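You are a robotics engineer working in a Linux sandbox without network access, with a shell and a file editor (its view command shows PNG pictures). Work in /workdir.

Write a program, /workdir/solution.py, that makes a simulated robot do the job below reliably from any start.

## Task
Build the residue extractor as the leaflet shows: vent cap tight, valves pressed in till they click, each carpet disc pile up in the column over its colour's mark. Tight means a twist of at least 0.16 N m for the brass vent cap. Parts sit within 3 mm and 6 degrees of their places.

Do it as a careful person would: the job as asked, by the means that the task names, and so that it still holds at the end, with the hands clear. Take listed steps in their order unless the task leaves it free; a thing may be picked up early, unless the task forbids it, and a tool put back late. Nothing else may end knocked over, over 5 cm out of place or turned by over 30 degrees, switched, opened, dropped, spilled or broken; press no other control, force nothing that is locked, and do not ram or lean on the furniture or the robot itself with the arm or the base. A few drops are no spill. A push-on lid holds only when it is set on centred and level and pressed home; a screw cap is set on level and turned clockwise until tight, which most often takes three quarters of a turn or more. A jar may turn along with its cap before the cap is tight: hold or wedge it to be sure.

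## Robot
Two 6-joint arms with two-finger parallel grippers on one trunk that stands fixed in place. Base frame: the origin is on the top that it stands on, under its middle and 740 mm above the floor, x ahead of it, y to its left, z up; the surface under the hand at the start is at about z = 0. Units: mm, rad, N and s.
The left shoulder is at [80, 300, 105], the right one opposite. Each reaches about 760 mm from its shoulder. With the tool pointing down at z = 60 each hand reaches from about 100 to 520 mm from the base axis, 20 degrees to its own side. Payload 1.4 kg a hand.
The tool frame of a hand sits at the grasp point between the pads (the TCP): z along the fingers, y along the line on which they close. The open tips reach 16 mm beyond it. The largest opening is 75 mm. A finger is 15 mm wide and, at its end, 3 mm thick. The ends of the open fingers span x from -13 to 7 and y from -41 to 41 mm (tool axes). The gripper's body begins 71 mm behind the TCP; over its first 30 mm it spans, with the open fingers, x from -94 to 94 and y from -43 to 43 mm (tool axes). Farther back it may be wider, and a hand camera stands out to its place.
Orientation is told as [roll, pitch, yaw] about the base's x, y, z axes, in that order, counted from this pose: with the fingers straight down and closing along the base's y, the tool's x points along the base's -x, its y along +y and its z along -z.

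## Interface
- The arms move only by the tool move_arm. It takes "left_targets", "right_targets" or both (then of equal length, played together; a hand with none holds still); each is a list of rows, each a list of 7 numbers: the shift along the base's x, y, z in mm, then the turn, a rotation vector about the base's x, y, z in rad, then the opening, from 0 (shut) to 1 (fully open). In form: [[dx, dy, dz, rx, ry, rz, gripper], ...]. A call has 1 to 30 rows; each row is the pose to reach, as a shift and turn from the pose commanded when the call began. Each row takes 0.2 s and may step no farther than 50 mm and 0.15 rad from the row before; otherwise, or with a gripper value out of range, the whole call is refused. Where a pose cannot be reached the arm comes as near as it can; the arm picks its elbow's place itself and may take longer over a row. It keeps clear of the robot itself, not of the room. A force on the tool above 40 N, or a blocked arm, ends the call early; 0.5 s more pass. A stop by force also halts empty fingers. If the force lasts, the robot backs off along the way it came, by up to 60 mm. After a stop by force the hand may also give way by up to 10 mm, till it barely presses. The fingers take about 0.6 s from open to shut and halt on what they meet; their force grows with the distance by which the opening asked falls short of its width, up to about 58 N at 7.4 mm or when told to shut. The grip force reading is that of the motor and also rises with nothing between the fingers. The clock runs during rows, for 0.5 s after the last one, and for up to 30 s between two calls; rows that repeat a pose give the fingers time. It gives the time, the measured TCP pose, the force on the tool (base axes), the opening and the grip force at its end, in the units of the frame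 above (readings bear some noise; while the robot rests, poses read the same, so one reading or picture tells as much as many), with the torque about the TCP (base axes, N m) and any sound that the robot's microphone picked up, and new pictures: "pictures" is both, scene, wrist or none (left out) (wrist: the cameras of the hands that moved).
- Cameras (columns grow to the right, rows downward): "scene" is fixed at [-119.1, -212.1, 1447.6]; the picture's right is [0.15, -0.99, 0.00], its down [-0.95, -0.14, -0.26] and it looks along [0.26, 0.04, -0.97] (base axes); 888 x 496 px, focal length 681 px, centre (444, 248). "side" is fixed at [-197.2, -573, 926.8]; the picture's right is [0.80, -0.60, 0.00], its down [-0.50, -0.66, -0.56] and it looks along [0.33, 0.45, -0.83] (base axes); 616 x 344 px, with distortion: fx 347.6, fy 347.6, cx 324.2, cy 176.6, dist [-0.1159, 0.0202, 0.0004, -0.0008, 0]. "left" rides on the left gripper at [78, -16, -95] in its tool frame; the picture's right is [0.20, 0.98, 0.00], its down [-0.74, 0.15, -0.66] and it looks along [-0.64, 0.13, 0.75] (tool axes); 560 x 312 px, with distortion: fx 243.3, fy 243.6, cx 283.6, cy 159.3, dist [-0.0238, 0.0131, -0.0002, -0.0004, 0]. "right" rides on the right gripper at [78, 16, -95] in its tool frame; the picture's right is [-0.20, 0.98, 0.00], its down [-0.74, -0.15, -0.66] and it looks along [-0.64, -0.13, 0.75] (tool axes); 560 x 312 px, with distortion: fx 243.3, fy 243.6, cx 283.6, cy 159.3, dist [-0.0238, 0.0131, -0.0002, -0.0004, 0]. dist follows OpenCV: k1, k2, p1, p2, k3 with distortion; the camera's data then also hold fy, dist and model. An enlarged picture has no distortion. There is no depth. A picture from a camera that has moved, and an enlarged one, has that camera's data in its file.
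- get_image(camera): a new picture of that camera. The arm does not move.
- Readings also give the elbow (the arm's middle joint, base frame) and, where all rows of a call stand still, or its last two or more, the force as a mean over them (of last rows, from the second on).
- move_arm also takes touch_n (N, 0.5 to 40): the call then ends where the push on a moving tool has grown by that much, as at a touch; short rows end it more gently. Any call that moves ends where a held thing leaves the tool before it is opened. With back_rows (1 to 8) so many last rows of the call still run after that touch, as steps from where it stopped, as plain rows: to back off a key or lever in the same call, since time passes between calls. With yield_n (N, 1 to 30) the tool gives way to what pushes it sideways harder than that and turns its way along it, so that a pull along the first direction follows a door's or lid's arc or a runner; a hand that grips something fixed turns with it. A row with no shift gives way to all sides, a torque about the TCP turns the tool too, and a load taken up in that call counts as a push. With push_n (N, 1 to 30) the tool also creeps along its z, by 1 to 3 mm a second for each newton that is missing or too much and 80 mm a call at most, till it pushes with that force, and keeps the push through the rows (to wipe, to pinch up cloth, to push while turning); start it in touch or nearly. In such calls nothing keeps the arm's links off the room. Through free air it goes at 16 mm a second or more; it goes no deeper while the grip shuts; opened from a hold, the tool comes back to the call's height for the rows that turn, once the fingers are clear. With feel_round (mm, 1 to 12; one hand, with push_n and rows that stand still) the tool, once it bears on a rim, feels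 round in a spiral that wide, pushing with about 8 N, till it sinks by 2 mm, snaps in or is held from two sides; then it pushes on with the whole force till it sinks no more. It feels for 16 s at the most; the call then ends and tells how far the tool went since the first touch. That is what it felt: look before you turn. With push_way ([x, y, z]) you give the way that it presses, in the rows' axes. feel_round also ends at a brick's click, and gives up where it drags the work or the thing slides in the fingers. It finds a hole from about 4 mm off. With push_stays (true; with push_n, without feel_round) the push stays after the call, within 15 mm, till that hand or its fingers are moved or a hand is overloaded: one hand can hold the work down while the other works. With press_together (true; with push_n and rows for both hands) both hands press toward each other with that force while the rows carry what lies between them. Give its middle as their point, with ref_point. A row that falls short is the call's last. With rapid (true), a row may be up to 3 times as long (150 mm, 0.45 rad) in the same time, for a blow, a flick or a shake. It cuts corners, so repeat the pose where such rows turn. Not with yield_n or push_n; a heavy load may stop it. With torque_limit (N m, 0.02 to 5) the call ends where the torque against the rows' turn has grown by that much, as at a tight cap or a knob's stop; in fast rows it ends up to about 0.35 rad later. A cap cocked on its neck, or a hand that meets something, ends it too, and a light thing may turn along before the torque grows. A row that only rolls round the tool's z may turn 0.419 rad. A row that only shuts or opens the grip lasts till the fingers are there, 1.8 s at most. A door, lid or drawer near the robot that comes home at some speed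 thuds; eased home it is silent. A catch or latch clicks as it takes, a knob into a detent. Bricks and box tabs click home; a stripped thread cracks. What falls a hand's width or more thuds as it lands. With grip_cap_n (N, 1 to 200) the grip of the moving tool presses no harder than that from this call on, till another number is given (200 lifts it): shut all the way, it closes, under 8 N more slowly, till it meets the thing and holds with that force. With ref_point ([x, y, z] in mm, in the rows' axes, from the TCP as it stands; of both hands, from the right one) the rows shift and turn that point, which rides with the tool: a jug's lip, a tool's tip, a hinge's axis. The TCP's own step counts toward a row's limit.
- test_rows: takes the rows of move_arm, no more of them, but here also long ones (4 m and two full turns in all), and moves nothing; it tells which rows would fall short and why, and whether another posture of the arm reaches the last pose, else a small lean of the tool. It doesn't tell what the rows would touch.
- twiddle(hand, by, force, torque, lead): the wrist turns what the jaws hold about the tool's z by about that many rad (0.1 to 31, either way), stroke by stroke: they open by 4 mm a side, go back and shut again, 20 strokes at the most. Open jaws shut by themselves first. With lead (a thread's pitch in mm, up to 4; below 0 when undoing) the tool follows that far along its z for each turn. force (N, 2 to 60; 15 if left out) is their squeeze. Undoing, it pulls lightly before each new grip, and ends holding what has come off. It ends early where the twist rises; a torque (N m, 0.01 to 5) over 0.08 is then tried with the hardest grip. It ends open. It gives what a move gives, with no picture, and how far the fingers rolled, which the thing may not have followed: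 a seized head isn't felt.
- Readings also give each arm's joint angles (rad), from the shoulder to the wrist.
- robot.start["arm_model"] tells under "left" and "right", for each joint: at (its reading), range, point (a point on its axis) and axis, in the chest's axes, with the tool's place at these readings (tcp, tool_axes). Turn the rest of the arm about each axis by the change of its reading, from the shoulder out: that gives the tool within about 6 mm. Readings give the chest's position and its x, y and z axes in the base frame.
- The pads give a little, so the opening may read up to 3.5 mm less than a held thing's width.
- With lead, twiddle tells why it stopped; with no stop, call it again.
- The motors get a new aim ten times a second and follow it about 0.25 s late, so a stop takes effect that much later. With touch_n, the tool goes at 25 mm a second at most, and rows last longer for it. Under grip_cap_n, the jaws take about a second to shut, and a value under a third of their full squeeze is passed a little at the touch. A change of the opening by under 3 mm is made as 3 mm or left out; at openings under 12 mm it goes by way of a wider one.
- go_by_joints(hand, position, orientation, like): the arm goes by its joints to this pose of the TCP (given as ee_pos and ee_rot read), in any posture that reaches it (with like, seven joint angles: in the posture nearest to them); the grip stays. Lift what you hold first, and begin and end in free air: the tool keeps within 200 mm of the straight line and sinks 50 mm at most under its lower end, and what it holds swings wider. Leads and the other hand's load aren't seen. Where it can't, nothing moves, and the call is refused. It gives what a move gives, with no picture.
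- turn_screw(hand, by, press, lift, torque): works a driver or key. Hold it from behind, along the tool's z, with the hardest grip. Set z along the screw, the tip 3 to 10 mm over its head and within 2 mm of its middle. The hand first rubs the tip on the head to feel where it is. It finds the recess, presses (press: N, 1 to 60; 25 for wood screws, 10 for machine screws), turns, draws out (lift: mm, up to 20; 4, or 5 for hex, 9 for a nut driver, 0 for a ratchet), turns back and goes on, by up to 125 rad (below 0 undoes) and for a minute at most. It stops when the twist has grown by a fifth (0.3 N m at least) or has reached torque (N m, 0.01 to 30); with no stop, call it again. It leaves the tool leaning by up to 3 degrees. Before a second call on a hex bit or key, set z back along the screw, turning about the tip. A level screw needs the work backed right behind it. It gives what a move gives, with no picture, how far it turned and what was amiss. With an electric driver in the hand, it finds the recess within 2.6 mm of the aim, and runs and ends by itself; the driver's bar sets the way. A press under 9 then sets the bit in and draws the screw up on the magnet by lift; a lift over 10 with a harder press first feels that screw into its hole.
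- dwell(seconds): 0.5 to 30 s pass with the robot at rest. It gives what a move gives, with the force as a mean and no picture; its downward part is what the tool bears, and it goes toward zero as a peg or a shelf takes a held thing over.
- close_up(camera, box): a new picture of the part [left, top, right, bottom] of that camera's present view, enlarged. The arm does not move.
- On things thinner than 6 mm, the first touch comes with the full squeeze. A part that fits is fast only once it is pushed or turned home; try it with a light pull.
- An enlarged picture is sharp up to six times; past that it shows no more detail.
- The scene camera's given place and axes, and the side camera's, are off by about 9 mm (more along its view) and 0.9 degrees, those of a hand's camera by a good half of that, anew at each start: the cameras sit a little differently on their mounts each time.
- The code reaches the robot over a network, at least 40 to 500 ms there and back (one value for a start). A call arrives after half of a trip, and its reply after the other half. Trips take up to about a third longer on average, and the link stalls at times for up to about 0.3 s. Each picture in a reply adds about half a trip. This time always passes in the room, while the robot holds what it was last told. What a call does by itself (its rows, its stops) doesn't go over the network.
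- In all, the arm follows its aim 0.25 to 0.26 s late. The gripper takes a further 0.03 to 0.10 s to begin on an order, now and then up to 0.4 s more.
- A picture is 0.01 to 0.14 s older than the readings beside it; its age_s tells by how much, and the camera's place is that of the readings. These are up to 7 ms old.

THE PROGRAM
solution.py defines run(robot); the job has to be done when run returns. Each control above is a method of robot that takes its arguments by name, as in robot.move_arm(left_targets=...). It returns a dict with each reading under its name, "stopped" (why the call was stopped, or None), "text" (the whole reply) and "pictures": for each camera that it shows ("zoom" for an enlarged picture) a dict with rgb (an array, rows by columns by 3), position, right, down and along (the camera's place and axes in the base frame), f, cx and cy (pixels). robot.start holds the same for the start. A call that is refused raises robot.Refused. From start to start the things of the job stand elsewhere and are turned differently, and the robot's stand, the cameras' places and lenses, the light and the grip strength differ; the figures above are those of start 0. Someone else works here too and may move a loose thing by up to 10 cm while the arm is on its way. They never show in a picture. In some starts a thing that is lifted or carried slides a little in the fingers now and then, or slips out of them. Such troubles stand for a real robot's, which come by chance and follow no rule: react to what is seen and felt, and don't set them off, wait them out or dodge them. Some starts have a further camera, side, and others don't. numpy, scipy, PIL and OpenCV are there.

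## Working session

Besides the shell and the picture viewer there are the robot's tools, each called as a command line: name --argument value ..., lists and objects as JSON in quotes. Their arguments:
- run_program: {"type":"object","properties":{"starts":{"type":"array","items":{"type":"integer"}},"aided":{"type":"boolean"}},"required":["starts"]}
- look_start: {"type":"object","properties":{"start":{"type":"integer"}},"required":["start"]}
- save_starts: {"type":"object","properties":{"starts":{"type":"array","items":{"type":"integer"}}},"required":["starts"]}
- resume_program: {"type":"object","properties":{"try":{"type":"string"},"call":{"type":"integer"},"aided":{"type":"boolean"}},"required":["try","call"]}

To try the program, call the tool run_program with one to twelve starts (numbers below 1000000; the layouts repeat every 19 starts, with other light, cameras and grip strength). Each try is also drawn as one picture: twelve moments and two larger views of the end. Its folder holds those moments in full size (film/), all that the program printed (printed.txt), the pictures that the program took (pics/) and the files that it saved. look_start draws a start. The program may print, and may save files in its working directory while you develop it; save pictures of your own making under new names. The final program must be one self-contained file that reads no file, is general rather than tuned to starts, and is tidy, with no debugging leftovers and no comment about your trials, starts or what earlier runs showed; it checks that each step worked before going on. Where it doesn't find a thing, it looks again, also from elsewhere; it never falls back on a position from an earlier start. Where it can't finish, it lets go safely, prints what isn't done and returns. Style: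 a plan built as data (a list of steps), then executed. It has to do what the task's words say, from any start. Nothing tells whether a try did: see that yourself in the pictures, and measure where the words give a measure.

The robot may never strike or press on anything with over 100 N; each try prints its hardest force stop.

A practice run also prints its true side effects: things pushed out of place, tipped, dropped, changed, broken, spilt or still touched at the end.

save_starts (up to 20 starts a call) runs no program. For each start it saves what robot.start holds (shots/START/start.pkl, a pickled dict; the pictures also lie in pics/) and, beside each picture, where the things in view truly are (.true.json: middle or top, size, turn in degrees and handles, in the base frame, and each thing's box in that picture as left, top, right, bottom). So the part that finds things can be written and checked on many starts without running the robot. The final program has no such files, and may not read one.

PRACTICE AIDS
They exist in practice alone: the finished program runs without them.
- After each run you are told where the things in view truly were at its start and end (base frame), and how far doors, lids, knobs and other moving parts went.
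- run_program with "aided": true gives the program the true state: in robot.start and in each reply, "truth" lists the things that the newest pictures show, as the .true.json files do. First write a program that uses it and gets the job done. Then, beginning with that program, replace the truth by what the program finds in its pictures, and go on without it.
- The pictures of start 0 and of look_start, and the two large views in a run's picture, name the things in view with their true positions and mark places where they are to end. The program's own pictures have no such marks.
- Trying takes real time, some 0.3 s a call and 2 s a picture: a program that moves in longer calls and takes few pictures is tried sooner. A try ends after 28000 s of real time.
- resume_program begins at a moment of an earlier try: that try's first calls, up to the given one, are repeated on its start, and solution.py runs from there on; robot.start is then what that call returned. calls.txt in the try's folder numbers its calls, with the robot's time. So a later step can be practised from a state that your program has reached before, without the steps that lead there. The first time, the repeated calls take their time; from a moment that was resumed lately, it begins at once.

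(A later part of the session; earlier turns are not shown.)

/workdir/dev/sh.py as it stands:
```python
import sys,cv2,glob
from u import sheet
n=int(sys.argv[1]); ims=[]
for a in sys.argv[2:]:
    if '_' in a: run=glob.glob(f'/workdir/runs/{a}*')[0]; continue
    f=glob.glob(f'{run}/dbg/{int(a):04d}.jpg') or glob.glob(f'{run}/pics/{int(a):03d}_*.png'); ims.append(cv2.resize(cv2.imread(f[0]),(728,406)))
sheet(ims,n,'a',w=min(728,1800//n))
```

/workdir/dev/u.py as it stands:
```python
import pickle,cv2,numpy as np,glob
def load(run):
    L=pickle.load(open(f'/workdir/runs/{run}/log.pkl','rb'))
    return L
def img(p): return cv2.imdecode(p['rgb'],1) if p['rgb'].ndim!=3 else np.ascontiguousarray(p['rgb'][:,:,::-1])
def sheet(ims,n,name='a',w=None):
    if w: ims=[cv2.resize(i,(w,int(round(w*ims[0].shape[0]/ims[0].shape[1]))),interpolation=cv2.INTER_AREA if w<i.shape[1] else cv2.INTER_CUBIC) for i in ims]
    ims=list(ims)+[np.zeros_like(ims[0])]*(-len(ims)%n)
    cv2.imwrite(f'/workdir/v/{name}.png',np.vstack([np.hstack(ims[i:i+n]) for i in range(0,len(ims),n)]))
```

run_program --starts '[190,191,192,193,194,197,199,200,201,204,207,208]'

```text
start 190: the program ran to its end; ended at 262 s after 199 calls; force stops 0; side effects: none; picture: runs/017_start190/film.png
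truly, at the start (base frame, mm): orange vial rack middle [435.0, -8.0, 31.0], turned -83.0 degrees; white extractor lid middle [452.0, -270.0, 21.0], turned -80.0 degrees; collecting vial middle [157.0, -217.0, 28.0], turned -144.0 degrees; filter column middle [489.0, 264.0, 34.0], turned -159.0 degrees; blue carpet disc middle [206.0, -507.0, 7.0], turned -50.0 degrees; collecting vial middle [134.0, -425.0, 28.0], turned 143.0 degrees; filter column middle [402.0, 263.0, 34.0], turned 126.0 degrees; yellow carpet disc middle [401.0, -402.0, 10.0], turned -180.0 degrees; collecting vial middle [139.0, -99.0, 28.0], turned 180.0 degrees; filter column middle [222.0, 36.0, 34.0], turned -166.0 degrees; red carpet disc middle [454.0, -411.0, 7.0], turned -65.0 degrees; collecting vial middle [244.0, -337.0, 28.0], turned -111.0 degrees; filter column middle [95.0, 114.0, 34.0], turned 6.0 degrees; green carpet disc middle [420.0, -458.0, 7.0], turned 37.0 degrees; teal flow valve middle [179.0, -35.0, 10.0], turned -144.0 degrees; teal flow valve middle [318.0, 69.0, 10.0], turned -85.0 degrees
truly, at the end (base frame, mm): orange vial rack middle [435.0, -8.0, 31.0], turned -83.0 degrees; white extractor lid middle [452.0, -270.0, 21.0], turned -80.0 degrees; collecting vial middle [157.0, -217.0, 28.0], turned -144.0 degrees; filter column middle [489.0, 264.0, 34.0], turned -159.0 degrees; blue carpet disc middle [206.0, -507.0, 7.0], turned -50.0 degrees; collecting vial middle [134.0, -425.0, 28.0], turned 143.0 degrees; filter column middle [402.0, 263.0, 34.0], turned 126.0 degrees; yellow carpet disc middle [401.0, -402.0, 10.0], turned -180.0 degrees; collecting vial middle [139.0, -99.0, 28.0], turned 180.0 degrees; filter column middle [222.0, 36.0,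 34.0], turned -166.0 degrees; red carpet disc middle [454.0, -411.0, 7.0], turned -65.0 degrees; collecting vial middle [244.0, -337.0, 28.0], turned -111.0 degrees; filter column middle [95.0, 114.0, 34.0], turned 6.0 degrees; green carpet disc middle [420.0, -458.0, 7.0], turned 37.0 degrees; teal flow valve middle [179.0, -35.0, 10.0], turned -144.0 degrees; teal flow valve middle [318.0, 69.0, 10.0], turned -85.0 degrees

start 191: the program ran to its end; ended at 335 s after 214 calls; force stops 0; side effects: none; picture: runs/017_start191/film.png
truly, at the start (base frame, mm): orange vial rack middle [410.0, 114.0, 31.0], turned 180.0 degrees; white extractor lid middle [419.0, -110.0, 21.0], turned 100.0 degrees; collecting vial middle [130.0, -394.0, 28.0], turned 101.0 degrees; filter column middle [158.0, 196.0, 34.0], turned 11.0 degrees; blue carpet disc middle [448.0, -434.0, 7.0], turned 69.0 degrees; collecting vial middle [170.0, -91.0, 28.0], turned 49.0 degrees; filter column middle [379.0, 254.0, 42.0], turned 3.0 degrees; yellow carpet disc middle [134.0, -163.0, 7.0], turned -53.0 degrees; collecting vial middle [287.0, -278.0, 28.0], turned 35.0 degrees; filter column middle [290.0, 343.0, 34.0], turned 121.0 degrees; red carpet disc middle [143.0, -348.0, 7.0], turned -48.0 degrees; collecting vial middle [456.0, -343.0, 28.0], turned 161.0 degrees; filter column middle [432.0, 38.0, 34.0], turned 137.0 degrees; green carpet disc middle [433.0, -243.0, 7.0], turned -98.0 degrees; teal flow valve middle [149.0, 14.0, 10.0], turned 5.0 degrees; teal flow valve middle [161.0, 267.0, 10.0], turned 85.0 degrees
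truly, at the end (base frame, mm): orange vial rack middle [410.0, 114.0, 31.0], turned 180.0 degrees; white extractor lid middle [419.0, -110.0, 21.0], turned 100.0 degrees; collecting vial middle [130.0, -394.0, 28.0], turned 101.0 degrees; filter column middle [158.0, 196.0, 34.0], turned 11.0 degrees; blue carpet disc middle [448.0, -434.0, 7.0], turned 69.0 degrees; collecting vial middle [170.0, -91.0, 28.0], turned 49.0 degrees; filter column middle [379.0, 254.0, 42.0], turned 3.0 degrees; yellow carpet disc middle [134.0, -163.0, 7.0], turned -53.0 degrees; collecting vial middle [287.0, -278.0, 28.0], turned 35.0 degrees; filter column middle [290.0, 343.0, 34.0], turned 121.0 degrees; red carpet disc middle [143.0, -348.0, 7.0], turned -48.0 degrees; collecting vial middle [456.0, -343.0, 28.0], turned 161.0 degrees; filter column middle [432.0, 38.0, 34.0], turned 137.0 degrees; green carpet disc middle [433.0, -243.0, 7.0], turned -98.0 degrees; teal flow valve middle [149.0, 14.0, 10.0], turned 5.0 degrees; teal flow valve middle [161.0, 267.0, 10.0], turned 85.0 degrees

start 192: the program ran to its end; ended at 304 s after 213 calls; force stops 0; side effects: none; picture: runs/017_start192/film.png
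truly, at the start (base frame, mm): orange vial rack middle [410.0, -238.0, 31.0], turned 82.0 degrees; white extractor lid middle [237.0, -538.0, 21.0], turned 179.0 degrees; collecting vial middle [188.0, -310.0, 28.0], turned -87.0 degrees; filter column middle [139.0, -23.0, 34.0], turned 78.0 degrees; blue carpet disc middle [186.0, -720.0, 7.0], turned 176.0 degrees; collecting vial middle [122.0, -234.0, 28.0], turned 43.0 degrees; filter column middle [140.0, -133.0, 34.0], turned -167.0 degrees; yellow carpet disc middle [362.0, -465.0, 7.0], turned 147.0 degrees; collecting vial middle [98.0, -640.0, 28.0], turned -83.0 degrees; filter column middle [315.0, 72.0, 34.0], turned -168.0 degrees; red carpet disc middle [487.0, -557.0, 7.0], turned -175.0 degrees; collecting vial middle [276.0, -683.0, 28.0], turned -32.0 degrees; filter column middle [479.0, 22.0, 34.0], turned -60.0 degrees; green carpet disc middle [446.0, -417.0, 7.0], turned 75.0 degrees; teal flow valve middle [199.0, -72.0, 11.0], turned -90.0 degrees; teal flow valve middle [110.0, 41.0, 10.0], turned 119.0 degrees
truly, at the end (base frame, mm): orange vial rack middle [410.0, -238.0, 31.0], turned 82.0 degrees; white extractor lid middle [237.0, -538.0, 21.0], turned 179.0 degrees; collecting vial middle [188.0, -310.0, 28.0], turned -87.0 degrees; filter column middle [139.0, -23.0, 34.0], turned 78.0 degrees; blue carpet disc middle [186.0, -720.0, 7.0], turned 176.0 degrees; collecting vial middle [122.0, -234.0, 28.0], turned 43.0 degrees; filter column middle [140.0, -133.0, 34.0], turned -167.0 degrees; yellow carpet disc middle [362.0, -465.0, 7.0], turned 147.0 degrees; collecting vial middle [98.0, -640.0, 28.0], turned -83.0 degrees; filter column middle [315.0, 72.0, 34.0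], turned -168.0 degrees; red carpet disc middle [487.0, -557.0, 7.0], turned -175.0 degrees; collecting vial middle [276.0, -683.0, 28.0], turned -32.0 degrees; filter column middle [479.0, 22.0, 34.0], turned -60.0 degrees; green carpet disc middle [446.0, -417.0, 7.0], turned 75.0 degrees; teal flow valve middle [199.0, -72.0, 11.0], turned -90.0 degrees; teal flow valve middle [110.0, 41.0, 10.0], turned 119.0 degrees

start 193: the program ran to its end; ended at 271 s after 204 calls; force stops 0; side effects: none; picture: runs/017_start193/film.png
truly, at the start (base frame, mm): orange vial rack middle [378.0, -32.0, 31.0], turned -90.0 degrees; white extractor lid middle [425.0, -286.0, 21.0], turned -97.0 degrees; collecting vial middle [508.0, -495.0, 28.0], turned -108.0 degrees; filter column middle [230.0, 280.0, 34.0], turned -66.0 degrees; blue carpet disc middle [410.0, -442.0, 7.0], turned 85.0 degrees; collecting vial middle [121.0, -144.0, 28.0], turned -136.0 degrees; filter column middle [450.0, 74.0, 34.0], turned -19.0 degrees; yellow carpet disc middle [161.0, -423.0, 7.0], turned 132.0 degrees; collecting vial middle [503.0, -447.0, 28.0], turned 130.0 degrees; filter column middle [87.0, -2.0, 34.0], turned 123.0 degrees; red carpet disc middle [147.0, -471.0, 7.0], turned -155.0 degrees; collecting vial middle [444.0, -122.0, 28.0], turned 71.0 degrees; filter column middle [212.0, 118.0, 42.0], turned 98.0 degrees; green carpet disc middle [202.0, -393.0, 7.0], turned 66.0 degrees; teal flow valve middle [308.0, 259.0, 10.0], turned 128.0 degrees; teal flow valve middle [134.0, 201.0, 10.0], turned -168.0 degrees
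truly, at the end (base frame, mm): orange vial rack middle [378.0, -32.0, 31.0], turned -90.0 degrees; white extractor lid middle [425.0, -286.0, 21.0], turned -97.0 degrees; collecting vial middle [508.0, -495.0, 28.0], turned -108.0 degrees; filter column middle [230.0, 280.0, 34.0], turned -66.0 degrees; blue carpet disc middle [410.0, -442.0, 7.0], turned 85.0 degrees; collecting vial middle [121.0, -144.0, 28.0], turned -136.0 degrees; filter column middle [450.0, 74.0, 34.0], turned -19.0 degrees; yellow carpet disc middle [161.0, -423.0, 7.0], turned 132.0 degrees; collecting vial middle [503.0, -447.0, 28.0], turned 130.0 degrees; filter column middle [87.0, -2.0, 34.0], turned 123.0 degrees; red carpet disc middle [147.0, -471.0, 7.0], turned -155.0 degrees; collecting vial middle [444.0, -122.0, 28.0], turned 71.0 degrees; filter column middle [212.0, 118.0, 42.0], turned 98.0 degrees; green carpet disc middle [202.0, -393.0, 7.0], turned 66.0 degrees; teal flow valve middle [308.0, 259.0, 10.0], turned 128.0 degrees; teal flow valve middle [134.0, 201.0, 10.0], turned -168.0 degrees

start 194: the program ran to its end; ended at 311 s after 211 calls; force stops 0; side effects: none; picture: runs/017_start194/film.png
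truly, at the start (base frame, mm): orange vial rack middle [390.0, -235.0, 31.0], turned 91.0 degrees; white extractor lid middle [444.0, -455.0, 21.0], turned -88.0 degrees; collecting vial middle [433.0, -589.0, 28.0], turned 156.0 degrees; filter column middle [241.0, 100.0, 34.0], turned -69.0 degrees; blue carpet disc middle [440.0, -677.0, 7.0], turned -137.0 degrees; collecting vial middle [186.0, -192.0, 28.0], turned -115.0 degrees; filter column middle [439.0, 115.0, 34.0], turned -64.0 degrees; yellow carpet disc middle [143.0, -383.0, 7.0], turned 173.0 degrees; collecting vial middle [135.0, -487.0, 28.0], turned -156.0 degrees; filter column middle [93.0, -140.0, 11.0], turned 169.0 degrees; red carpet disc middle [235.0, -702.0, 7.0], turned -155.0 degrees; collecting vial middle [141.0, -293.0, 28.0], turned -168.0 degrees; filter column middle [176.0, 7.0, 11.0], turned -144.0 degrees; green carpet disc middle [374.0, -449.0, 7.0], turned 113.0 degrees; teal flow valve middle [457.0, -86.0, 10.0], turned -116.0 degrees; teal flow valve middle [135.0, -57.0, 10.0], turned 62.0 degrees
truly, at the end (base frame, mm): orange vial rack middle [451.0, -241.0, 31.0], turned 88.0 degrees; white extractor lid middle [444.0, -455.0, 21.0], turned -88.0 degrees; collecting vial middle [433.0, -589.0, 28.0], turned 156.0 degrees; filter column middle [241.0, 100.0, 34.0], turned -69.0 degrees; blue carpet disc middle [440.0, -677.0, 7.0], turned -137.0 degrees; collecting vial middle [186.0, -192.0, 28.0], turned -115.0 degrees; filter column middle [439.0, 115.0, 34.0], turned -64.0 degrees; yellow carpet disc middle [143.0, -383.0, 7.0], turned 173.0 degrees; collecting vial middle [135.0, -487.0, 28.0], turned -156.0 degrees; filter column middle [93.0, -140.0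, 11.0], turned 169.0 degrees; red carpet disc middle [235.0, -702.0, 7.0], turned -155.0 degrees; collecting vial middle [141.0, -293.0, 28.0], turned -168.0 degrees; filter column middle [176.0, 7.0, 11.0], turned -144.0 degrees; green carpet disc middle [374.0, -449.0, 7.0], turned 113.0 degrees; teal flow valve middle [457.0, -86.0, 10.0], turned -116.0 degrees; teal flow valve middle [135.0, -57.0, 10.0], turned 62.0 degrees

start 197: the program ran to its end; ended at 196 s after 129 calls; force stops 0; side effects: none; picture: runs/017_start197/film.png
truly, at the start (base frame, mm): orange vial rack middle [446.0, 66.0, 31.0], turned -86.0 degrees; white extractor lid middle [421.0, -144.0, 21.0], turned -71.0 degrees; collecting vial middle [133.0, -193.0, 28.0], turned -26.0 degrees; filter column middle [466.0, 276.0, 34.0], turned -139.0 degrees; blue carpet disc middle [283.0, -282.0, 7.0], turned 171.0 degrees; collecting vial middle [184.0, -95.0, 28.0], turned 171.0 degrees; filter column middle [370.0, 344.0, 34.0], turned -167.0 degrees; yellow carpet disc middle [313.0, -424.0, 7.0], turned 170.0 degrees; collecting vial middle [465.0, -342.0, 28.0], turned -37.0 degrees; filter column middle [155.0, 352.0, 34.0], turned 23.0 degrees; red carpet disc middle [224.0, -366.0, 11.0], turned -107.0 degrees; collecting vial middle [466.0, -406.0, 28.0], turned -50.0 degrees; filter column middle [210.0, 374.0, 34.0], turned 157.0 degrees; green carpet disc middle [180.0, -190.0, 7.0], turned 35.0 degrees; teal flow valve middle [573.0, 314.0, 10.0], turned 105.0 degrees; teal flow valve middle [149.0, 164.0, 10.0], turned -176.0 degrees
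truly, at the end (base frame, mm): orange vial rack middle [446.0, 66.0, 31.0], turned -86.0 degrees; white extractor lid middle [421.0, -144.0, 21.0], turned -71.0 degrees; collecting vial middle [133.0, -193.0, 28.0], turned -26.0 degrees; filter column middle [466.0, 276.0, 34.0], turned -139.0 degrees; blue carpet disc middle [283.0, -282.0, 7.0], turned 171.0 degrees; collecting vial middle [184.0, -95.0, 28.0], turned 171.0 degrees; filter column middle [370.0, 344.0, 34.0], turned -167.0 degrees; yellow carpet disc middle [313.0, -424.0, 7.0], turned 170.0 degrees; collecting vial middle [465.0, -342.0, 28.0], turned -37.0 degrees; filter column middle [155.0, 352.0, 34.0], turned 23.0 degrees; red carpet disc middle [224.0, -366.0, 11.0], turned -107.0 degrees; collecting vial middle [466.0, -406.0, 28.0], turned -50.0 degrees; filter column middle [210.0, 374.0, 34.0], turned 157.0 degrees; green carpet disc middle [180.0, -190.0, 7.0], turned 35.0 degrees; teal flow valve middle [573.0, 314.0, 10.0], turned 105.0 degrees; teal flow valve middle [149.0, 164.0, 10.0], turned -176.0 degrees

start 199: the program ran to its end; ended at 268 s after 217 calls; force stops 0; side effects: none; picture: runs/017_start199/film.png
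truly, at the start (base frame, mm): orange vial rack middle [432.0, -15.0, 31.0], turned -89.0 degrees; white extractor lid middle [457.0, -232.0, 21.0], turned -91.0 degrees; collecting vial middle [121.0, -482.0, 28.0], turned 124.0 degrees; filter column middle [179.0, 11.0, 34.0], turned -163.0 degrees; blue carpet disc middle [388.0, -386.0, 10.0], turned 128.0 degrees; collecting vial middle [287.0, -330.0, 28.0], turned 164.0 degrees; filter column middle [424.0, 269.0, 34.0], turned 172.0 degrees; yellow carpet disc middle [329.0, -371.0, 11.0], turned 111.0 degrees; collecting vial middle [158.0, -93.0, 28.0], turned -88.0 degrees; filter column middle [257.0, 53.0, 34.0], turned 78.0 degrees; red carpet disc middle [199.0, -341.0, 7.0], turned 65.0 degrees; collecting vial middle [510.0, -376.0, 28.0], turned -65.0 degrees; filter column middle [175.0, -44.0, 34.0], turned 156.0 degrees; green carpet disc middle [262.0, -474.0, 7.0], turned 156.0 degrees; teal flow valve middle [466.0, 159.0, 10.0], turned 62.0 degrees; teal flow valve middle [106.0, 7.0, 10.0], turned 129.0 degrees
truly, at the end (base frame, mm): orange vial rack middle [432.0, -15.0, 31.0], turned -89.0 degrees; white extractor lid middle [457.0, -232.0, 21.0], turned -91.0 degrees; collecting vial middle [121.0, -482.0, 28.0], turned 124.0 degrees; filter column middle [179.0, 11.0, 34.0], turned -163.0 degrees; blue carpet disc middle [388.0, -386.0, 10.0], turned 128.0 degrees; collecting vial middle [287.0, -330.0, 28.0], turned 164.0 degrees; filter column middle [424.0, 269.0, 34.0], turned 172.0 degrees; yellow carpet disc middle [329.0, -371.0, 11.0], turned 111.0 degrees; collecting vial middle [158.0, -93.0, 28.0], turned -88.0 degrees; filter column middle [257.0, 53.0, 34.0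], turned 78.0 degrees; red carpet disc middle [199.0, -341.0, 7.0], turned 65.0 degrees; collecting vial middle [510.0, -376.0, 28.0], turned -65.0 degrees; filter column middle [175.0, -44.0, 34.0], turned 156.0 degrees; green carpet disc middle [262.0, -474.0, 7.0], turned 156.0 degrees; teal flow valve middle [466.0, 159.0, 10.0], turned 62.0 degrees; teal flow valve middle [106.0, 7.0, 10.0], turned 129.0 degrees

start 200: the program ran to its end; ended at 283 s after 190 calls; force stops 0; side effects: none; picture: runs/017_start200/film.png
truly, at the start (base frame, mm): orange vial rack middle [442.0, -125.0, 31.0], turned -92.0 degrees; white extractor lid middle [399.0, -394.0, 21.0], turned -91.0 degrees; collecting vial middle [137.0, -106.0, 28.0], turned 62.0 degrees; filter column middle [367.0, -47.0, 34.0], turned -162.0 degrees; blue carpet disc middle [256.0, -437.0, 7.0], turned 112.0 degrees; collecting vial middle [84.0, -559.0, 28.0], turned -135.0 degrees; filter column middle [344.0, 196.0, 34.0], turned -109.0 degrees; yellow carpet disc middle [207.0, -599.0, 7.0], turned 64.0 degrees; collecting vial middle [311.0, -598.0, 28.0], turned 70.0 degrees; filter column middle [64.0, -79.0, 34.0], turned 68.0 degrees; red carpet disc middle [146.0, -364.0, 7.0], turned -116.0 degrees; collecting vial middle [124.0, -131.0, 11.0], turned -92.0 degrees; filter column middle [181.0, -52.0, 34.0], turned -66.0 degrees; green carpet disc middle [453.0, -556.0, 7.0], turned -73.0 degrees; teal flow valve middle [463.0, 33.0, 10.0], turned 99.0 degrees; teal flow valve middle [371.0, -175.0, 10.0], turned 98.0 degrees
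truly, at the end (base frame, mm): orange vial rack middle [442.0, -125.0, 31.0], turned -92.0 degrees; white extractor lid middle [399.0, -394.0, 21.0], turned -91.0 degrees; collecting vial middle [137.0, -106.0, 28.0], turned 62.0 degrees; filter column middle [367.0, -47.0, 34.0], turned -162.0 degrees; blue carpet disc middle [256.0, -437.0, 7.0], turned 112.0 degrees; collecting vial middle [84.0, -559.0, 28.0], turned -135.0 degrees; filter column middle [344.0, 196.0, 34.0], turned -109.0 degrees; yellow carpet disc middle [207.0, -599.0, 7.0], turned 64.0 degrees; collecting vial middle [311.0, -598.0, 28.0], turned 70.0 degrees; filter column middle [64.0, -79.0, 34.0], turned 68.0 degrees; red carpet disc middle [146.0, -364.0, 7.0], turned -116.0 degrees; collecting vial middle [124.0, -131.0, 11.0], turned -92.0 degrees; filter column middle [181.0, -52.0, 34.0], turned -66.0 degrees; green carpet disc middle [453.0, -556.0, 7.0], turned -73.0 degrees; teal flow valve middle [463.0, 33.0, 10.0], turned 99.0 degrees; teal flow valve middle [371.0, -175.0, 10.0], turned 98.0 degrees

start 201: the program ran to its end; ended at 252 s after 177 calls; force stops 0; side effects: none; picture: runs/017_start201/film.png
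truly, at the start (base frame, mm): orange vial rack middle [423.0, -260.0, 31.0], turned -80.0 degrees; white extractor lid middle [441.0, -474.0, 21.0], turned -90.0 degrees; collecting vial middle [562.0, -671.0, 28.0], turned 160.0 degrees; filter column middle [227.0, -147.0, 34.0], turned -173.0 degrees; blue carpet disc middle [347.0, -621.0, 15.0], turned -5.0 degrees; collecting vial middle [326.0, -565.0, 28.0], turned -148.0 degrees; filter column middle [220.0, -46.0, 42.0], turned -128.0 degrees; yellow carpet disc middle [208.0, -502.0, 7.0], turned -104.0 degrees; collecting vial middle [75.0, -544.0, 28.0], turned 63.0 degrees; filter column middle [89.0, -84.0, 34.0], turned -162.0 degrees; red carpet disc middle [129.0, -425.0, 7.0], turned 72.0 degrees; collecting vial middle [130.0, -563.0, 28.0], turned 122.0 degrees; filter column middle [462.0, -88.0, 34.0], turned -40.0 degrees; green carpet disc middle [366.0, -417.0, 7.0], turned -153.0 degrees; teal flow valve middle [135.0, 24.0, 10.0], turned -147.0 degrees; teal flow valve middle [162.0, -372.0, 10.0], turned 175.0 degrees
truly, at the end (base frame, mm): orange vial rack middle [423.0, -260.0, 31.0], turned -80.0 degrees; white extractor lid middle [441.0, -474.0, 21.0], turned -90.0 degrees; collecting vial middle [562.0, -671.0, 28.0], turned 160.0 degrees; filter column middle [227.0, -147.0, 34.0], turned -173.0 degrees; blue carpet disc middle [347.0, -621.0, 15.0], turned -5.0 degrees; collecting vial middle [326.0, -565.0, 28.0], turned -148.0 degrees; filter column middle [220.0, -46.0, 42.0], turned -128.0 degrees; yellow carpet disc middle [208.0, -502.0, 7.0], turned -104.0 degrees; collecting vial middle [75.0, -544.0, 28.0], turned 63.0 degrees; filter column middle [89.0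, -84.0, 34.0], turned -162.0 degrees; red carpet disc middle [129.0, -425.0, 7.0], turned 72.0 degrees; collecting vial middle [130.0, -563.0, 28.0], turned 122.0 degrees; filter column middle [462.0, -88.0, 34.0], turned -40.0 degrees; green carpet disc middle [366.0, -417.0, 7.0], turned -153.0 degrees; teal flow valve middle [135.0, 24.0, 10.0], turned -147.0 degrees; teal flow valve middle [162.0, -372.0, 10.0], turned 175.0 degrees

start 204: the program ran to its end; ended at 361 s after 209 calls; force stops 0; side effects: none; picture: runs/017_start204/film.png
truly, at the start (base frame, mm): orange vial rack middle [442.0, -224.0, 31.0], turned -93.0 degrees; white extractor lid middle [428.0, -442.0, 21.0], turned -86.0 degrees; collecting vial middle [322.0, -715.0, 28.0], turned -66.0 degrees; filter column middle [503.0, -20.0, 34.0], turned 2.0 degrees; blue carpet disc middle [148.0, -493.0, 7.0], turned 168.0 degrees; collecting vial middle [409.0, -685.0, 28.0], turned -2.0 degrees; filter column middle [257.0, -41.0, 42.0], turned 136.0 degrees; yellow carpet disc middle [268.0, -634.0, 15.0], turned -28.0 degrees; collecting vial middle [103.0, -564.0, 28.0], turned 33.0 degrees; filter column middle [288.0, -132.0, 34.0], turned 47.0 degrees; red carpet disc middle [333.0, -524.0, 7.0], turned 26.0 degrees; collecting vial middle [176.0, -290.0, 28.0], turned -97.0 degrees; filter column middle [362.0, -140.0, 34.0], turned -159.0 degrees; green carpet disc middle [107.0, -506.0, 7.0], turned 136.0 degrees; teal flow valve middle [128.0, -216.0, 10.0], turned 148.0 degrees; teal flow valve middle [235.0, 19.0, 11.0], turned 144.0 degrees
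truly, at the end (base frame, mm): orange vial rack middle [442.0, -224.0, 31.0], turned -93.0 degrees; white extractor lid middle [428.0, -442.0, 21.0], turned -86.0 degrees; collecting vial middle [322.0, -715.0, 28.0], turned -66.0 degrees; filter column middle [503.0, -20.0, 34.0], turned 2.0 degrees; blue carpet disc middle [148.0, -493.0, 7.0], turned 168.0 degrees; collecting vial middle [409.0, -685.0, 28.0], turned -2.0 degrees; filter column middle [257.0, -41.0, 42.0], turned 136.0 degrees; yellow carpet disc middle [268.0, -634.0, 15.0], turned -28.0 degrees; collecting vial middle [103.0, -564.0, 28.0], turned 33.0 degrees; filter column middle [288.0, -132.0, 34.0], turned 47.0 degrees; red carpet disc middle [333.0, -524.0, 7.0], turned 26.0 degrees; collecting vial middle [176.0, -290.0, 28.0], turned -97.0 degrees; filter column middle [362.0, -140.0, 34.0], turned -159.0 degrees; green carpet disc middle [107.0, -506.0, 7.0], turned 136.0 degrees; teal flow valve middle [128.0, -216.0, 10.0], turned 148.0 degrees; teal flow valve middle [235.0, 19.0, 11.0], turned 144.0 degrees

start 207: the program ran to its end; ended at 194 s after 94 calls; force stops 0; side effects: none; picture: runs/017_start207/film.png
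truly, at the start (base frame, mm): orange vial rack middle [456.0, -63.0, 31.0], turned 136.0 degrees; white extractor lid middle [637.0, -201.0, 21.0], turned -46.0 degrees; collecting vial middle [602.0, -263.0, 28.0], turned 74.0 degrees; filter column middle [282.0, 99.0, 34.0], turned 164.0 degrees; blue carpet disc middle [641.0, -540.0, 7.0], turned -26.0 degrees; collecting vial middle [759.0, -435.0, 28.0], turned 157.0 degrees; filter column middle [375.0, 147.0, 34.0], turned 124.0 degrees; yellow carpet disc middle [493.0, -473.0, 7.0], turned -119.0 degrees; collecting vial middle [344.0, -377.0, 28.0], turned 70.0 degrees; filter column middle [284.0, 199.0, 34.0], turned -16.0 degrees; red carpet disc middle [465.0, -396.0, 7.0], turned 136.0 degrees; collecting vial middle [496.0, -559.0, 28.0], turned -127.0 degrees; filter column middle [190.0, 42.0, 13.0], turned -117.0 degrees; green carpet disc middle [731.0, -336.0, 15.0], turned 175.0 degrees; teal flow valve middle [268.0, -99.0, 10.0], turned 100.0 degrees; teal flow valve middle [140.0, 55.0, 10.0], turned 126.0 degrees
truly, at the end (base frame, mm): orange vial rack middle [456.0, -63.0, 31.0], turned 136.0 degrees; white extractor lid middle [637.0, -201.0, 21.0], turned -46.0 degrees; collecting vial middle [602.0, -263.0, 28.0], turned 74.0 degrees; filter column middle [282.0, 99.0, 34.0], turned 164.0 degrees; blue carpet disc middle [641.0, -540.0, 7.0], turned -26.0 degrees; collecting vial middle [759.0, -435.0, 28.0], turned 157.0 degrees; filter column middle [375.0, 147.0, 34.0], turned 124.0 degrees; yellow carpet disc middle [493.0, -473.0, 7.0], turned -119.0 degrees; collecting vial middle [344.0, -377.0, 28.0], turned 70.0 degrees; filter column middle [284.0, 199.0, 34.0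], turned -16.0 degrees; red carpet disc middle [465.0, -396.0, 7.0], turned 136.0 degrees; collecting vial middle [496.0, -559.0, 28.0], turned -127.0 degrees; filter column middle [190.0, 42.0, 13.0], turned -117.0 degrees; green carpet disc middle [731.0, -336.0, 15.0], turned 175.0 degrees; teal flow valve middle [268.0, -99.0, 10.0], turned 100.0 degrees; teal flow valve middle [140.0, 55.0, 10.0], turned 126.0 degrees

start 208: the program ran to its end; ended at 211 s after 163 calls; force stops 0; side effects: none; picture: runs/017_start208/film.png
truly, at the start (base frame, mm): orange vial rack middle [431.0, -21.0, 31.0], turned -67.0 degrees; white extractor lid middle [419.0, -239.0, 21.0], turned -112.0 degrees; collecting vial middle [163.0, -147.0, 28.0], turned 113.0 degrees; filter column middle [478.0, 155.0, 34.0], turned -101.0 degrees; blue carpet disc middle [336.0, -500.0, 7.0], turned -50.0 degrees; collecting vial middle [456.0, -399.0, 28.0], turned 102.0 degrees; filter column middle [472.0, 255.0, 34.0], turned -79.0 degrees; yellow carpet disc middle [282.0, -379.0, 7.0], turned -177.0 degrees; collecting vial middle [124.0, -477.0, 28.0], turned -113.0 degrees; filter column middle [267.0, 60.0, 34.0], turned -140.0 degrees; red carpet disc middle [169.0, -382.0, 7.0], turned 124.0 degrees; collecting vial middle [199.0, -322.0, 28.0], turned 132.0 degrees; filter column middle [446.0, 128.0, 12.0], turned 81.0 degrees; green carpet disc middle [261.0, -521.0, 7.0], turned -124.0 degrees; teal flow valve middle [271.0, 165.0, 17.0], turned -89.0 degrees; teal flow valve middle [192.0, 220.0, 10.0], turned 144.0 degrees
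truly, at the end (base frame, mm): orange vial rack middle [431.0, -21.0, 31.0], turned -67.0 degrees; white extractor lid middle [419.0, -239.0, 21.0], turned -112.0 degrees; collecting vial middle [163.0, -147.0, 28.0], turned 113.0 degrees; filter column middle [478.0, 155.0, 34.0], turned -101.0 degrees; blue carpet disc middle [336.0, -500.0, 7.0], turned -50.0 degrees; collecting vial middle [456.0, -399.0, 28.0], turned 102.0 degrees; filter column middle [472.0, 255.0, 34.0], turned -79.0 degrees; yellow carpet disc middle [282.0, -379.0, 7.0], turned -177.0 degrees; collecting vial middle [124.0, -477.0, 28.0], turned -113.0 degrees; filter column middle [267.0, 60.0, 34.0], turned -140.0 degrees; red carpet disc middle [169.0, -382.0, 7.0], turned 124.0 degrees; collecting vial middle [199.0, -322.0, 28.0], turned 132.0 degrees; filter column middle [446.0, 128.0, 12.0], turned 81.0 degrees; green carpet disc middle [261.0, -521.0, 7.0], turned -124.0 degrees; teal flow valve middle [271.0, 165.0, 17.0], turned -89.0 degrees; teal flow valve middle [192.0, 220.0, 10.0], turned 144.0 degrees
```

```bash
cd /workdir/runs; for d in 017_*; do echo "== $d visits $(grep -c '  visit' $d/out.txt) forget $(grep -c '  forget' $d/out.txt) $(grep cpu $d/out.txt)"; grep -A8 Traceback $d/out.txt | tail -3; grep "missing\|BAD\|MISSING\|  !" $d/out.txt | cut -d' ' -f3- | sed 's/\.00//g; s/foot@[^ ]* *//g' | cut -c1-150 | head -7; done
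```

```text
== 017_start190 visits 20 forget 11 [199 262s] cpu 56.11 wall 505.37
missing [valve] unconfirmed [disc@[455,-414,6] disc@[420,-462,6] disc@[401,-405,8] disc@[201,-507,6]]
  BAD yellow carpet disc [401 -402 10] 27 err [ 0.1 -3.4 -1.5] 12.04 conf False 
== 017_start191 visits 20 forget 23 [214 331s] cpu 48.69 wall 556.09
missing [disc] unconfirmed [disc@[448,-431,6] vial@[132,-392,28] disc@[431,-244,6] vial@[459,-337,28] disc@[133,-166,6]]
  BAD red carpet disc [143 -348 7] 0 err [-10.5 182.4  -0.7] 0.26 conf False yellow
  BAD collecting vial [456 -343 28] 0 err [ 2.7  5.9 -0.1] 0.60 conf False 
  BAD filter column [432 38 34] 0 err [-6.8  3.7 -0.9] 0.29 conf True 
== 017_start192 visits 20 forget 20 [213 301s] cpu 75.51 wall 566.14
missing [] unconfirmed [column@[478,23,33] vial@[96,-642,28] disc@[361,-461,6] disc@[482,-548,6] vial@[277,-683,28] vial@[119,-233,28]]
  BAD red carpet disc [487 -557 7] 0 err [-4.8  9.5 -0.7] 1.01 conf False red
  BAD teal flow valve [199 -72 11] 96 err [-2.1  0.6  0.5] 93.27 conf True 
== 017_start193 visits 20 forget 11 [204 268s] cpu 76.92 wall 535.05
missing [vial] unconfirmed [disc@[175,-422,6] disc@[201,-399,9] disc@[146,-478,6]]
  BAD yellow carpet disc [161 -423 7] 0 err [14.4  0.6 -0.9] 1.93 conf False 
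  BAD red carpet disc [147 -471 7] 0 err [-0.7 -7.1 -0.7] 0.16 conf False red
  BAD collecting vial [444 -122 28] 0 err [-325.   -22.5   -0.2] 0.36 conf True 
  BAD green carpet disc [202 -393 7] 0 err [-1.  -6.4  1.6] 20.90 conf False green
== 017_start194 visits 20 forget 10 [211 309s] cpu 85.76 wall 576.41
missing [vial] unconfirmed [disc@[130,-381,6]]
  BAD orange vial rack [390 -235 31] 0 err [-12.5  -2.   -0.7] 0.04 conf True 
  BAD white extractor lid [444 -455 21] 0 err [-10.1  -4.4   1. ] 0.19 conf True 
  BAD collecting vial [433 -589 28] 0 err [-9.5 -3.3  0. ] 0.96 conf True 
  BAD filter column [241 100 34] 0 err [-8.4 -0.3 -0.3] 0.41 conf True 
  BAD blue carpet disc [440 -677 7] 0 err [-9.5 -3.8 -0.7] 0.17 conf True blue
  BAD collecting vial [186 -192 28] 0 err [-11.4   0.7  -0.1] 0.55 conf True 
== 017_start197 visits 14 forget 17 [129 196s] cpu 40.23 wall 382.61
missing [] unconfirmed [disc@[223,-365,7] disc@[314,-421,6] disc@[178,-187,6] disc@[279,-279,6]]
  BAD filter column [466 276 34] 0 err [-4.6  5.9 -0.9] 0.55 conf True 
  BAD filter column [370 344 34] 0 err [-4.5  5.5 -0.1] 0.53 conf True 
  BAD filter column [155 352 34] 0 err [-5.8  3.9 -0.6] 0.32 conf True 
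  BAD red carpet disc [224 -366 11] 33 err [-1.4  1.1 -4.4] 8.07 conf False 
  BAD filter column [210 374 34] 0 err [-5.3  4.7 -0.6] 0.41 conf True 
  BAD teal flow valve [573 314 10] 90 err [-4.6  6.4 -0.4] 0.28 conf True 
== 017_start199 visits 20 forget 5 [217 267s] cpu 81.81 wall 556.98
missing [disc] unconfirmed [disc@[388,-383,11]]
  BAD blue carpet disc [388 -386 10] 25 err [-0.5  3.5  0.6] 11.10 conf False blue
  BAD yellow carpet disc [329 -371 11] 33 err [ 58.5 -11.5  -0.4] 17.70 conf False blue
  BAD teal flow valve [466 159 10] 90 err [-3.   5.2 -0.5] 0.32 conf True 
== 017_start200 visits 20 forget 11 [190 279s] cpu 80.51 wall 555.98
missing [valve vial] unconfirmed [column@[344,199,33] vial@[79,-557,28] vial@[307,-598,28] disc@[217,-597,6] disc@[457,-557,6] disc@[201,-585,6] colum
  BAD collecting vial [137 -106 28] 0 err [ 0.5  8.2 -0.1] 0.39 conf True 
  BAD yellow carpet disc [207 -599 7] 0 err [10.3  1.9 -0.7] 0.62 conf False yellow
  BAD filter column [64 -79 34] 0 err [-0.1  6.8 -0.8] 0.85 conf False 
  BAD red carpet disc [146 -364 7] 0 err [106.4 -71.4  -1.2] 179.44 conf True blue
  BAD collecting vial [124 -131 11] 90 err [13.5 33.2 16.9] 89.65 conf True 
  BAD teal flow valve [371 -175 10] 90 err [ 91.7 210.2  -0.4] 1.06 conf True 
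== 017_start201 visits 17 forget 11 [177 251s] cpu 61.75 wall 495.65
missing [] unconfirmed [disc@[334,-627,14] vial@[65,-546,28] disc@[205,-506,6] vial@[73,-547,28] column@[224,-149,33] column@[84,-81,34] disc@[121,-42
  BAD orange vial rack [423 -260 31] 0 err [-6.8 -6.4 -0.4] 0.11 conf True 
  BAD white extractor lid [441 -474 21] 0 err [-4.5 -9.1  0.5] 0.17 conf True 
  BAD collecting vial [562 -671 28] 0 err [ -6.5 -11.6   0.1] 1.19 conf True 
  BAD blue carpet disc [347 -621 15] 0 err [-12.7  -6.   -1.3] 5.36 conf False 
  BAD collecting vial [326 -565 28] 0 err [-9.4 -4.8 -0.2] 0.72 conf True 
  BAD red carpet disc [129 -425 7] 0 err [-7.9 -0.9 -0.7] 0.53 conf False red
== 017_start204 visits 20 forget 6 [209 358s] cpu 82.33 wall 633.02
missing [vial] unconfirmed [vial@[106,-561,29] disc@[273,-633,14] cap@[452,72,8]]
  BAD white extractor lid [428 -442 21] 0 err [ 9.3 -0.5  0.5] 0.17 conf True 
  BAD collecting vial [176 -290 28] 0 err [ -70.3 -271.4    0.6] 0.25 conf False 
  BAD teal flow valve [235 19 11] 96 err [2.1 0.4 0.4] 67.08 conf True 
== 017_start207 visits 9 forget 1 [94 193s] cpu 44.70 wall 368.02
missing [] unconfirmed [disc@[729,-333,14]]
  BAD filter column [375 147 34] 0 err [-7.   1.6 -0.7] 0.40 conf True 
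  BAD filter column [284 199 34] 0 err [-7.   0.7 -0.6] 0.44 conf True 
  BAD filter column [190 42 13] 87 err [-6.6 -0.3  1.1] 91.64 conf True 
  BAD green carpet disc [731 -336 15] 0 err [-1.9  3.  -1.2] 15.93 conf False 
  BAD teal flow valve [140 55 10] 90 err [-6.4 -0.2 -0.2] 0.33 conf True 
== 017_start208 visits 16 forget 6 [163 211s] cpu 56.49 wall 437.26
missing [] unconfirmed [column@[476,253,33] vial@[117,-485,28] disc@[335,-503,6] disc@[262,-524,6]]
  BAD yellow carpet disc [282 -379 7] 0 err [-6.9  0.5 -0.6] 0.92 conf True yellow
  BAD collecting vial [124 -477 28] 0 err [-7.  -8.5  0. ] 0.48 conf False 
  BAD filter column [446 128 12] 83 err [ 2.7 -2.3 -0.7] 80.76 conf True 
  BAD teal flow valve [271 165 17] 90 err [ 2.  -1.1  0.2] 91.12 conf True 
```

```bash
cd /workdir/runs; sed 's/\.00//g' 017_start190/out.txt | awk -F'[][ ]' '$2>=24 && $2<=75' | cut -c1-150
```

```text
[24 50s]     sightings vial0.38@[82,-212]
[25 50s]     sightings disc0.76@[207,-508] vial0.62@[135,-425]
[27 59s]   face left [ 279.48 -139.3    43.39] <function> -> True
[27 59s]   inspect left
[28 59s]       group 4 m 0.50 n 415 sur 1 [ 2.6  7.6 -2.9  0.6  0.8  0.9]
[28 59s]       fit left lid m 0.54 w 0.53 n 249 sur 7 f 243 [-0.5 -3.5  3.5 -0.2 -0.7 -0.7]
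[28 59s]       fit left rack m 0.57 w 0.59 n 386 sur 25 f 243 [-5.   3.2  0.3 -0.   0.5  0.3]
[28 59s]       fit left base m 0.49 w 0.47 n 378 sur 11 f 243 [ 1.4  0.3  0.  -0.1  0.5 -0.3]
[28 59s]       fit left strip m 0.17 w 0.07 n 93 sur 1 f 243 [ 0.5 -0.1  0.1 -0.   0.   0. ]
[29 62s]   face left [ 279.48 -139.3    43.39] <function> -> True
[29 62s]   inspect left
[30 62s]       group 3 m 0.46 n 279 sur 11 [-2.8 -1.2 -5.   0.7  0.3 -0.2]
[30 62s]       fit left base m 0.60 w 0.50 n 364 sur 5 f 243 [-0.1 -1.8 -0.   0.1  0.2 -0. ]
[30 62s]       fit left lid m 0.45 w 0.39 n 132 sur 5 f 243 [-0.4 -1.   1.1 -0.1 -0.2 -0.3]
[30 62s]       fit left strip m 0.23 w 0.11 n 108 sur 28 f 243 [ 1.2  0.6 -3.8  0.6 -0.1  0.3]
[30 62s]   confirm left column@[223,39,33]
[31 62s]       fit left column m 0.46 w 0.46 n 379 sur 16 f 804 [-1.  -1.   2.   0.5  0.9  0.2]
[31 62s]   confirm left valve@[180,-33,10]
[32 62s]       fit left valve m 0.71 w 0.76 n 250 sur 15 f 834 [-0.8 -0.2  1.1 -1.   1.6 -0.2]
[32 62s]   confirm left valve@[320,72,10]
[33 62s]       fit left valve m 0.61 w 0.62 n 293 sur 6 f 1326 [-0.5 -0.4  0.2  1.   0.1  0.6]
[34 70s]   face left [ 279.48 -139.3    43.39] <function> -> True
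[34 70s]   inspect left
[35 70s]       group 3 m 0.52 n 397 sur 6 [ 2.5 -0.9  6.2 -0.1 -0.8  0.5]
[35 70s]       fit left lid m 0.62 w 0.67 n 337 sur 15 f 243 [-1.7 -2.7  4.7 -0.5 -0.5 -0.1]
[35 70s]       fit left base m 0.54 w 0.42 n 293 sur 5 f 243 [ 0.3  0.6  0.1 -0.2  0.2  0.1]
[35 70s]       fit left strip m 0.15 w 0 n 54 sur 0 f 243 [-0.  -0.   0.2 -0.   0.  -0. ]
[35 70s]   confirm left valve@[181,-33,10]
[36 70s]       fit left valve m 0.66 w 0.65 n 237 sur 7 f 1010 [ 0.3  0.6 -0.7  0.5 -0.8  0. ]
[40 83s]   face right [ 279.48 -139.3    43.39] <function> -> True
[40 83s]   inspect right
[41 83s]       group 5 m 0.49 n 300 sur 11 [ 3.8  4.3  5.4  0.1 -3.8  1.6]
[41 83s]       fit right base m 0.59 w 0.58 n 387 sur 5 f 243 [-1.2 -0.1 -1.  -0.1 -1.  -0.2]
[41 83s]       fit right plate m 0.55 w 0.45 n 199 sur 2 f 243 [ 0.6  0.1  0.8  0.1 -0.1 -0.1]
[41 83s]       fit right rack m 0.59 w 0.57 n 159 sur 2 f 243 [-0.1 -0.2 -0.5  0.   0.1  0. ]
[41 83s]       fit right lid m 0.41 w 0.43 n 101 sur 7 f 243 [ 0.2  0.9  0.5  0.  -0.1  0.1]
[41 83s]       fit right strip m 0.34 w 0.11 n 122 sur 3 f 243 [ 0.5  0.4 -1.1  0.1  0.   0.1]
[41 83s]   confirm right vial@[245,-337,28]
[42 83s]       fit right vial m 0.45 w 0.47 n 413 sur 11 f 902 [ 0.   0.9 -1.3 -0.5  0.3  0.3]
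[42 83s]   confirm right valve@[322,71,10]
[43 83s]       fit right valve m 0.36 w 0.39 n 186 sur 11 f 1328 [-0.3 -0.2 -0.8 -0.  -0.   0.3]
[43 83s]   forget valve@[322,71,10]
[43 83s]   examine right [321.74  70.6    9.64]
[45 89s]   face right [ 279.48 -139.3    43.39] <function> -> True
[45 89s]   inspect right
[46 89s]       group 4 m 0.49 n 308 sur 7 [-1.8  6.5  6.5  0.6 -0.5  0.4]
[46 89s]       fit right base m 0.46 w 0.47 n 375 sur 20 f 243 [-0.6  4.2  0.9 -0.1  0.3 -0.4]
[46 89s]       fit right rack m 0.44 w 0.41 n 103 sur 6 f 243 [ 0.4 -0.9 -1.1 -0.2  0.2 -0.2]
[46 89s]       fit right plate m 0.55 w 0.22 n 55 sur 2 f 243 [ 0.2 -0.3 -1.1 -0.2  0.  -0. ]
[46 89s]       fit right leaflet m 0.69 w 0.68 n 246 sur 9 f 243 [-0.1  0.3  1.4 -0.3 -0.2 -0.1]
[46 89s]   confirm right vial@[140,-97,28]
[47 89s]       fit right vial m 0.42 w 0.35 n 262 sur 10 f 983 [ 0.6  1.  -0.1 -0.5  0.4 -0.2]
[47 89s]   forget vial@[140,-97,28]
[47 89s]   examine right [140.09 -96.73  28.  ]
[48 89s]     sightings vial0.47@[141,-96]
[50 99s]   face right [ 279.48 -139.3    43.39] <function> -> True
[50 99s]   inspect right
[51 99s]       group 4 m 0.48 n 387 sur 7 [-5.2  0.4 -2.9 -0.2  0.7 -0.1]
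[51 99s]       fit right rack m 0.58 w 0.56 n 280 sur 2 f 243 [-1.5 -0.1 -0.7  0.   0.2  0. ]
[51 99s]       fit right base m 0.44 w 0.30 n 326 sur 4 f 243 [-0.7  0.2  1.5  0.1  0.4 -0.2]
[51 99s]       fit right lid m 0.40 w 0.42 n 123 sur 8 f 243 [ 0.4  0.   1.4 -0.2 -0.2  0. ]
[51 99s]       fit right leaflet m 0.59 w 0.59 n 209 sur 6 f 243 [-0.3  0.1  1.1 -0.1 -0.2 -0. ]
[51 99s]   confirm right vial@[155,-215,28]
[52 99s]       fit right vial m 0.43 w 0.40 n 261 sur 1 f 1030 [ 0.5  0.  -0.3 -0.1 -0.1 -0.2]
[53 99s]   visit [223.43  39.69  33.42] [[-291.27 -335.15 1406.96] [ -36.04 -101.11  221.91]]
[55 107s]   face left [223.43  39.69  33.42] <function> -> True
[55 107s]   inspect left
[56 107s]       group 3 m 0.48 n 377 sur 10 [-2.4  3.4 -8.9  1.2  0.6 -0.2]
[56 107s]       fit left base m 0.47 w 0.46 n 252 sur 3 f 243 [ 0.3 -1.3 -1.   0.1 -0.2 -0.3]
[56 107s]       fit left plate m 0.58 w 0.57 n 161 sur 10 f 243 [ 0.   1.5  2.3  0.2 -0.1 -0.1]
[56 107s]       fit left strip m 0.52 w 0.39 n 123 sur 3 f 243 [ 0.4 -0.  -1.2  0.1  0.2  0.1]
[56 107s]   confirm left valve@[157,103,10]
[57 107s]       fit left valve m 0.69 w 0.73 n 238 sur 14 f 1167 [-0.9 -1.1  0.8  0.4  0.2 -0.5]
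[57 107s]   confirm left column@[224,40,33]
[58 107s]       fit left column m 0.62 w 0.70 n 419 sur 21 f 1149 [-0.8  0.2  1.5 -0.1 -0.  -0.1]
[58 107s]   sweep left <(3156,)>
[59 107s]       fit left base m 0.47 w 0.45 n 252 sur 0 f 243 [ 0.  -0.  -0.2 -0.  -0.   0. ]
[59 107s]       fit left plate m 0.65 w 0.61 n 161 sur 2 f 243 [ 0.1  0.1  0.2  0.   0.  -0. ]
[59 107s]       fit left rack m 0.60 w 0.57 n 104 sur 3 f 243 [-0.1 -0.  -0.7 -0.   0.2  0. ]
[59 107s]       fit left strip m 0.54 w 0.40 n 124 sur 0 f 243 [ 0.   0.  -0.1  0.   0.   0. ]
[61 107s]     sightings valve0.52@[320,72] valve0.40@[321,61]
[63 107s]   visit [ 96.43 118.79  33.26] [[-163.69 -412.71 1406.72]]
[64 112s]   face left [ 96.43 118.79  33.26] <function> -> True
[64 112s]   inspect left
[65 112s]       group 3 m 0.60 n 154 sur 11 [ 1.8  1.   6.8 -0.9 -0.5 -0.4]
[65 112s]       fit left strip m 0.55 w 0.41 n 60 sur 1 f 243 [ 0.  -0.6  2.8 -0.2 -0.1 -0. ]
[65 112s]       fit left foot m 0.86 w 0.89 n 55 sur 17 f 243 [ 3.8  3.4  0.6  0.1 -0.6 -0.2]
[65 112s]       fit left foot m 0.81 w 0.66 n 21 sur 0 f 243 [-0.7 -0.1  0.1  0.   0.  -0. ]
[65 112s]   confirm left column@[97,118,33]
[66 112s]       fit left column m 0.58 w 0.66 n 405 sur 22 f 1052 [-1.7 -3.3  0.8 -0.5  1.  -0.3]
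[66 112s]   sweep left <(3156,)>
[67 112s]       fit left strip m 0.57 w 0.43 n 58 sur 0 f 243 [ 0.2  0.1  0.  -0.   0.   0. ]
[67 112s]       fit left foot m 0.90 w 0.87 n 55 sur 1 f 243 [ 0.2  0.3 -0.4  0.  -0.  -0. ]
[67 112s]       fit left foot m 0.77 w 0.59 n 21 sur 1 f 243 [-0.4  0.1 -0.5 -0.  -0.  -0. ]
[71 112s]   visit [ 453.66 -412.69    6.3 ] [[-523.7   115.68 1433.61]]
[73 121s]   face right [ 453.66 -412.69    6.3 ] <function> -> True
[73 121s]   inspect right
[74 121s]       fit right strip m 0.40 w 0.26 n 230 sur 4 f 243 [-2.3 -2.5  0.2 -0.1  0.2 -0.7]
[74 121s]   confirm right disc@[402,-404,6]
[75 121s]       fit right disc m 0.20 w 0.22 n 209 sur 10 f 1341 [ 2.9  0.1 -1.7 -1.1  1.  -0.1]
[75 121s]   forget disc@[402,-404,6]
[75 121s]   examine right [ 402.3  -403.83    6.12]
```

```bash
cd /workdir/dev; grep "fit .* disc\|fit .* vial" ../runs/017_start19[0123]/out.txt | awk '{print $1,$5,$7,$11,$15}' | sed 's/..\/runs\/017_start//; s/\/out.txt:\[/:/' | tr '\n' ';'; python sh.py 3 017_start190 31 43 47 74 75 76 
```

```text
190:42 vial 0.45 413 902;190:47 vial 0.42 262 983;190:52 vial 0.43 261 1030;190:75 disc 0.20 209 1341;190:77 disc 0.11 210 1345;190:79 disc 0.03 205 1349;190:113 vial 0.55 268 918;190:114 vial 0.50 431 1176;190:122 vial 0.42 418 827;190:123 disc 0.41 211 1347;190:130 disc 0.29 183 1261;190:132 disc 0.14 211 1345;190:134 disc 0.25 208 1334;190:140 disc 0.08 210 1345;190:169 disc 0.22 138 1326;191:39 vial 0.50 413 1328;191:45 disc 0.27 139 1333;191:54 vial 0.02 305 999;191:58 disc 0.12 185 1294;191:84 disc 0.07 204 1347;191:103 disc 0.17 181 1334;191:105 vial 0.58 430 1191;191:113 vial 0.04 257 1347;191:125 disc 0.03 209 1343;191:131 vial 0.08 413 1036;191:133 disc 0.34 202 1347;191:141 disc 0.34 212 1334;191:152 disc 0.42 210 1331;191:154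 vial 0.20 303 1346;191:162 disc 0.12 210 1343;191:166 vial 0.15 410 1039;191:171 disc 0.39 209 1347;191:176 disc 0.10 186 1274;191:178 disc 0.09 205 1347;191:188 disc 0.08 210 1347;192:31 vial 0.55 316 1334;192:36 disc 0.32 201 1334;192:48 disc 0.29 138 1345;192:52 disc 0.33 201 1334;192:59 vial 0.27 311 1204;192:61 disc 0.24 140 1341;192:76 vial 0.07 218 1002;192:129 disc 0.10 210 1343;192:131 disc 0.14 202 1348;192:137 vial -0.04 414 1019;192:139 disc 0.04 203 1349;192:146 disc 0.63 239 1345;192:147 disc 0.38 211 1347;192:156 disc 0.02 179 1345;192:158 disc 0.41 218 1331;192:165 vial 0.43 455 1316;192:167 disc 0.42 208 1348;192:179 disc 0.14 209 1345;192:186 disc 0.13 212 1345;192:188 disc 0.11 204 1330;192:194 vial 0.15 306 1208;192:201 vial 0.21 429 1093;193:41 vial 0.33 314 1296;193:50 vial 0.31 316 1341;193:54 vial 0.44 422 916;193:71 vial 0.01 443 961;193:73 disc -0.03 194 1343;193:75 vial 0.06 419 1026;193:77 disc 0.08 207 1331;193:79 disc 0.08 204 1331;193:121 vial 0.30 272 1266;193:123 vial 0.46 422 1284;193:130 disc 0.51 195 1347;193:135 disc 0.08 210 1345;193:137 disc 0.30 204 1347;193:164 vial 0.46 444 1345;
```

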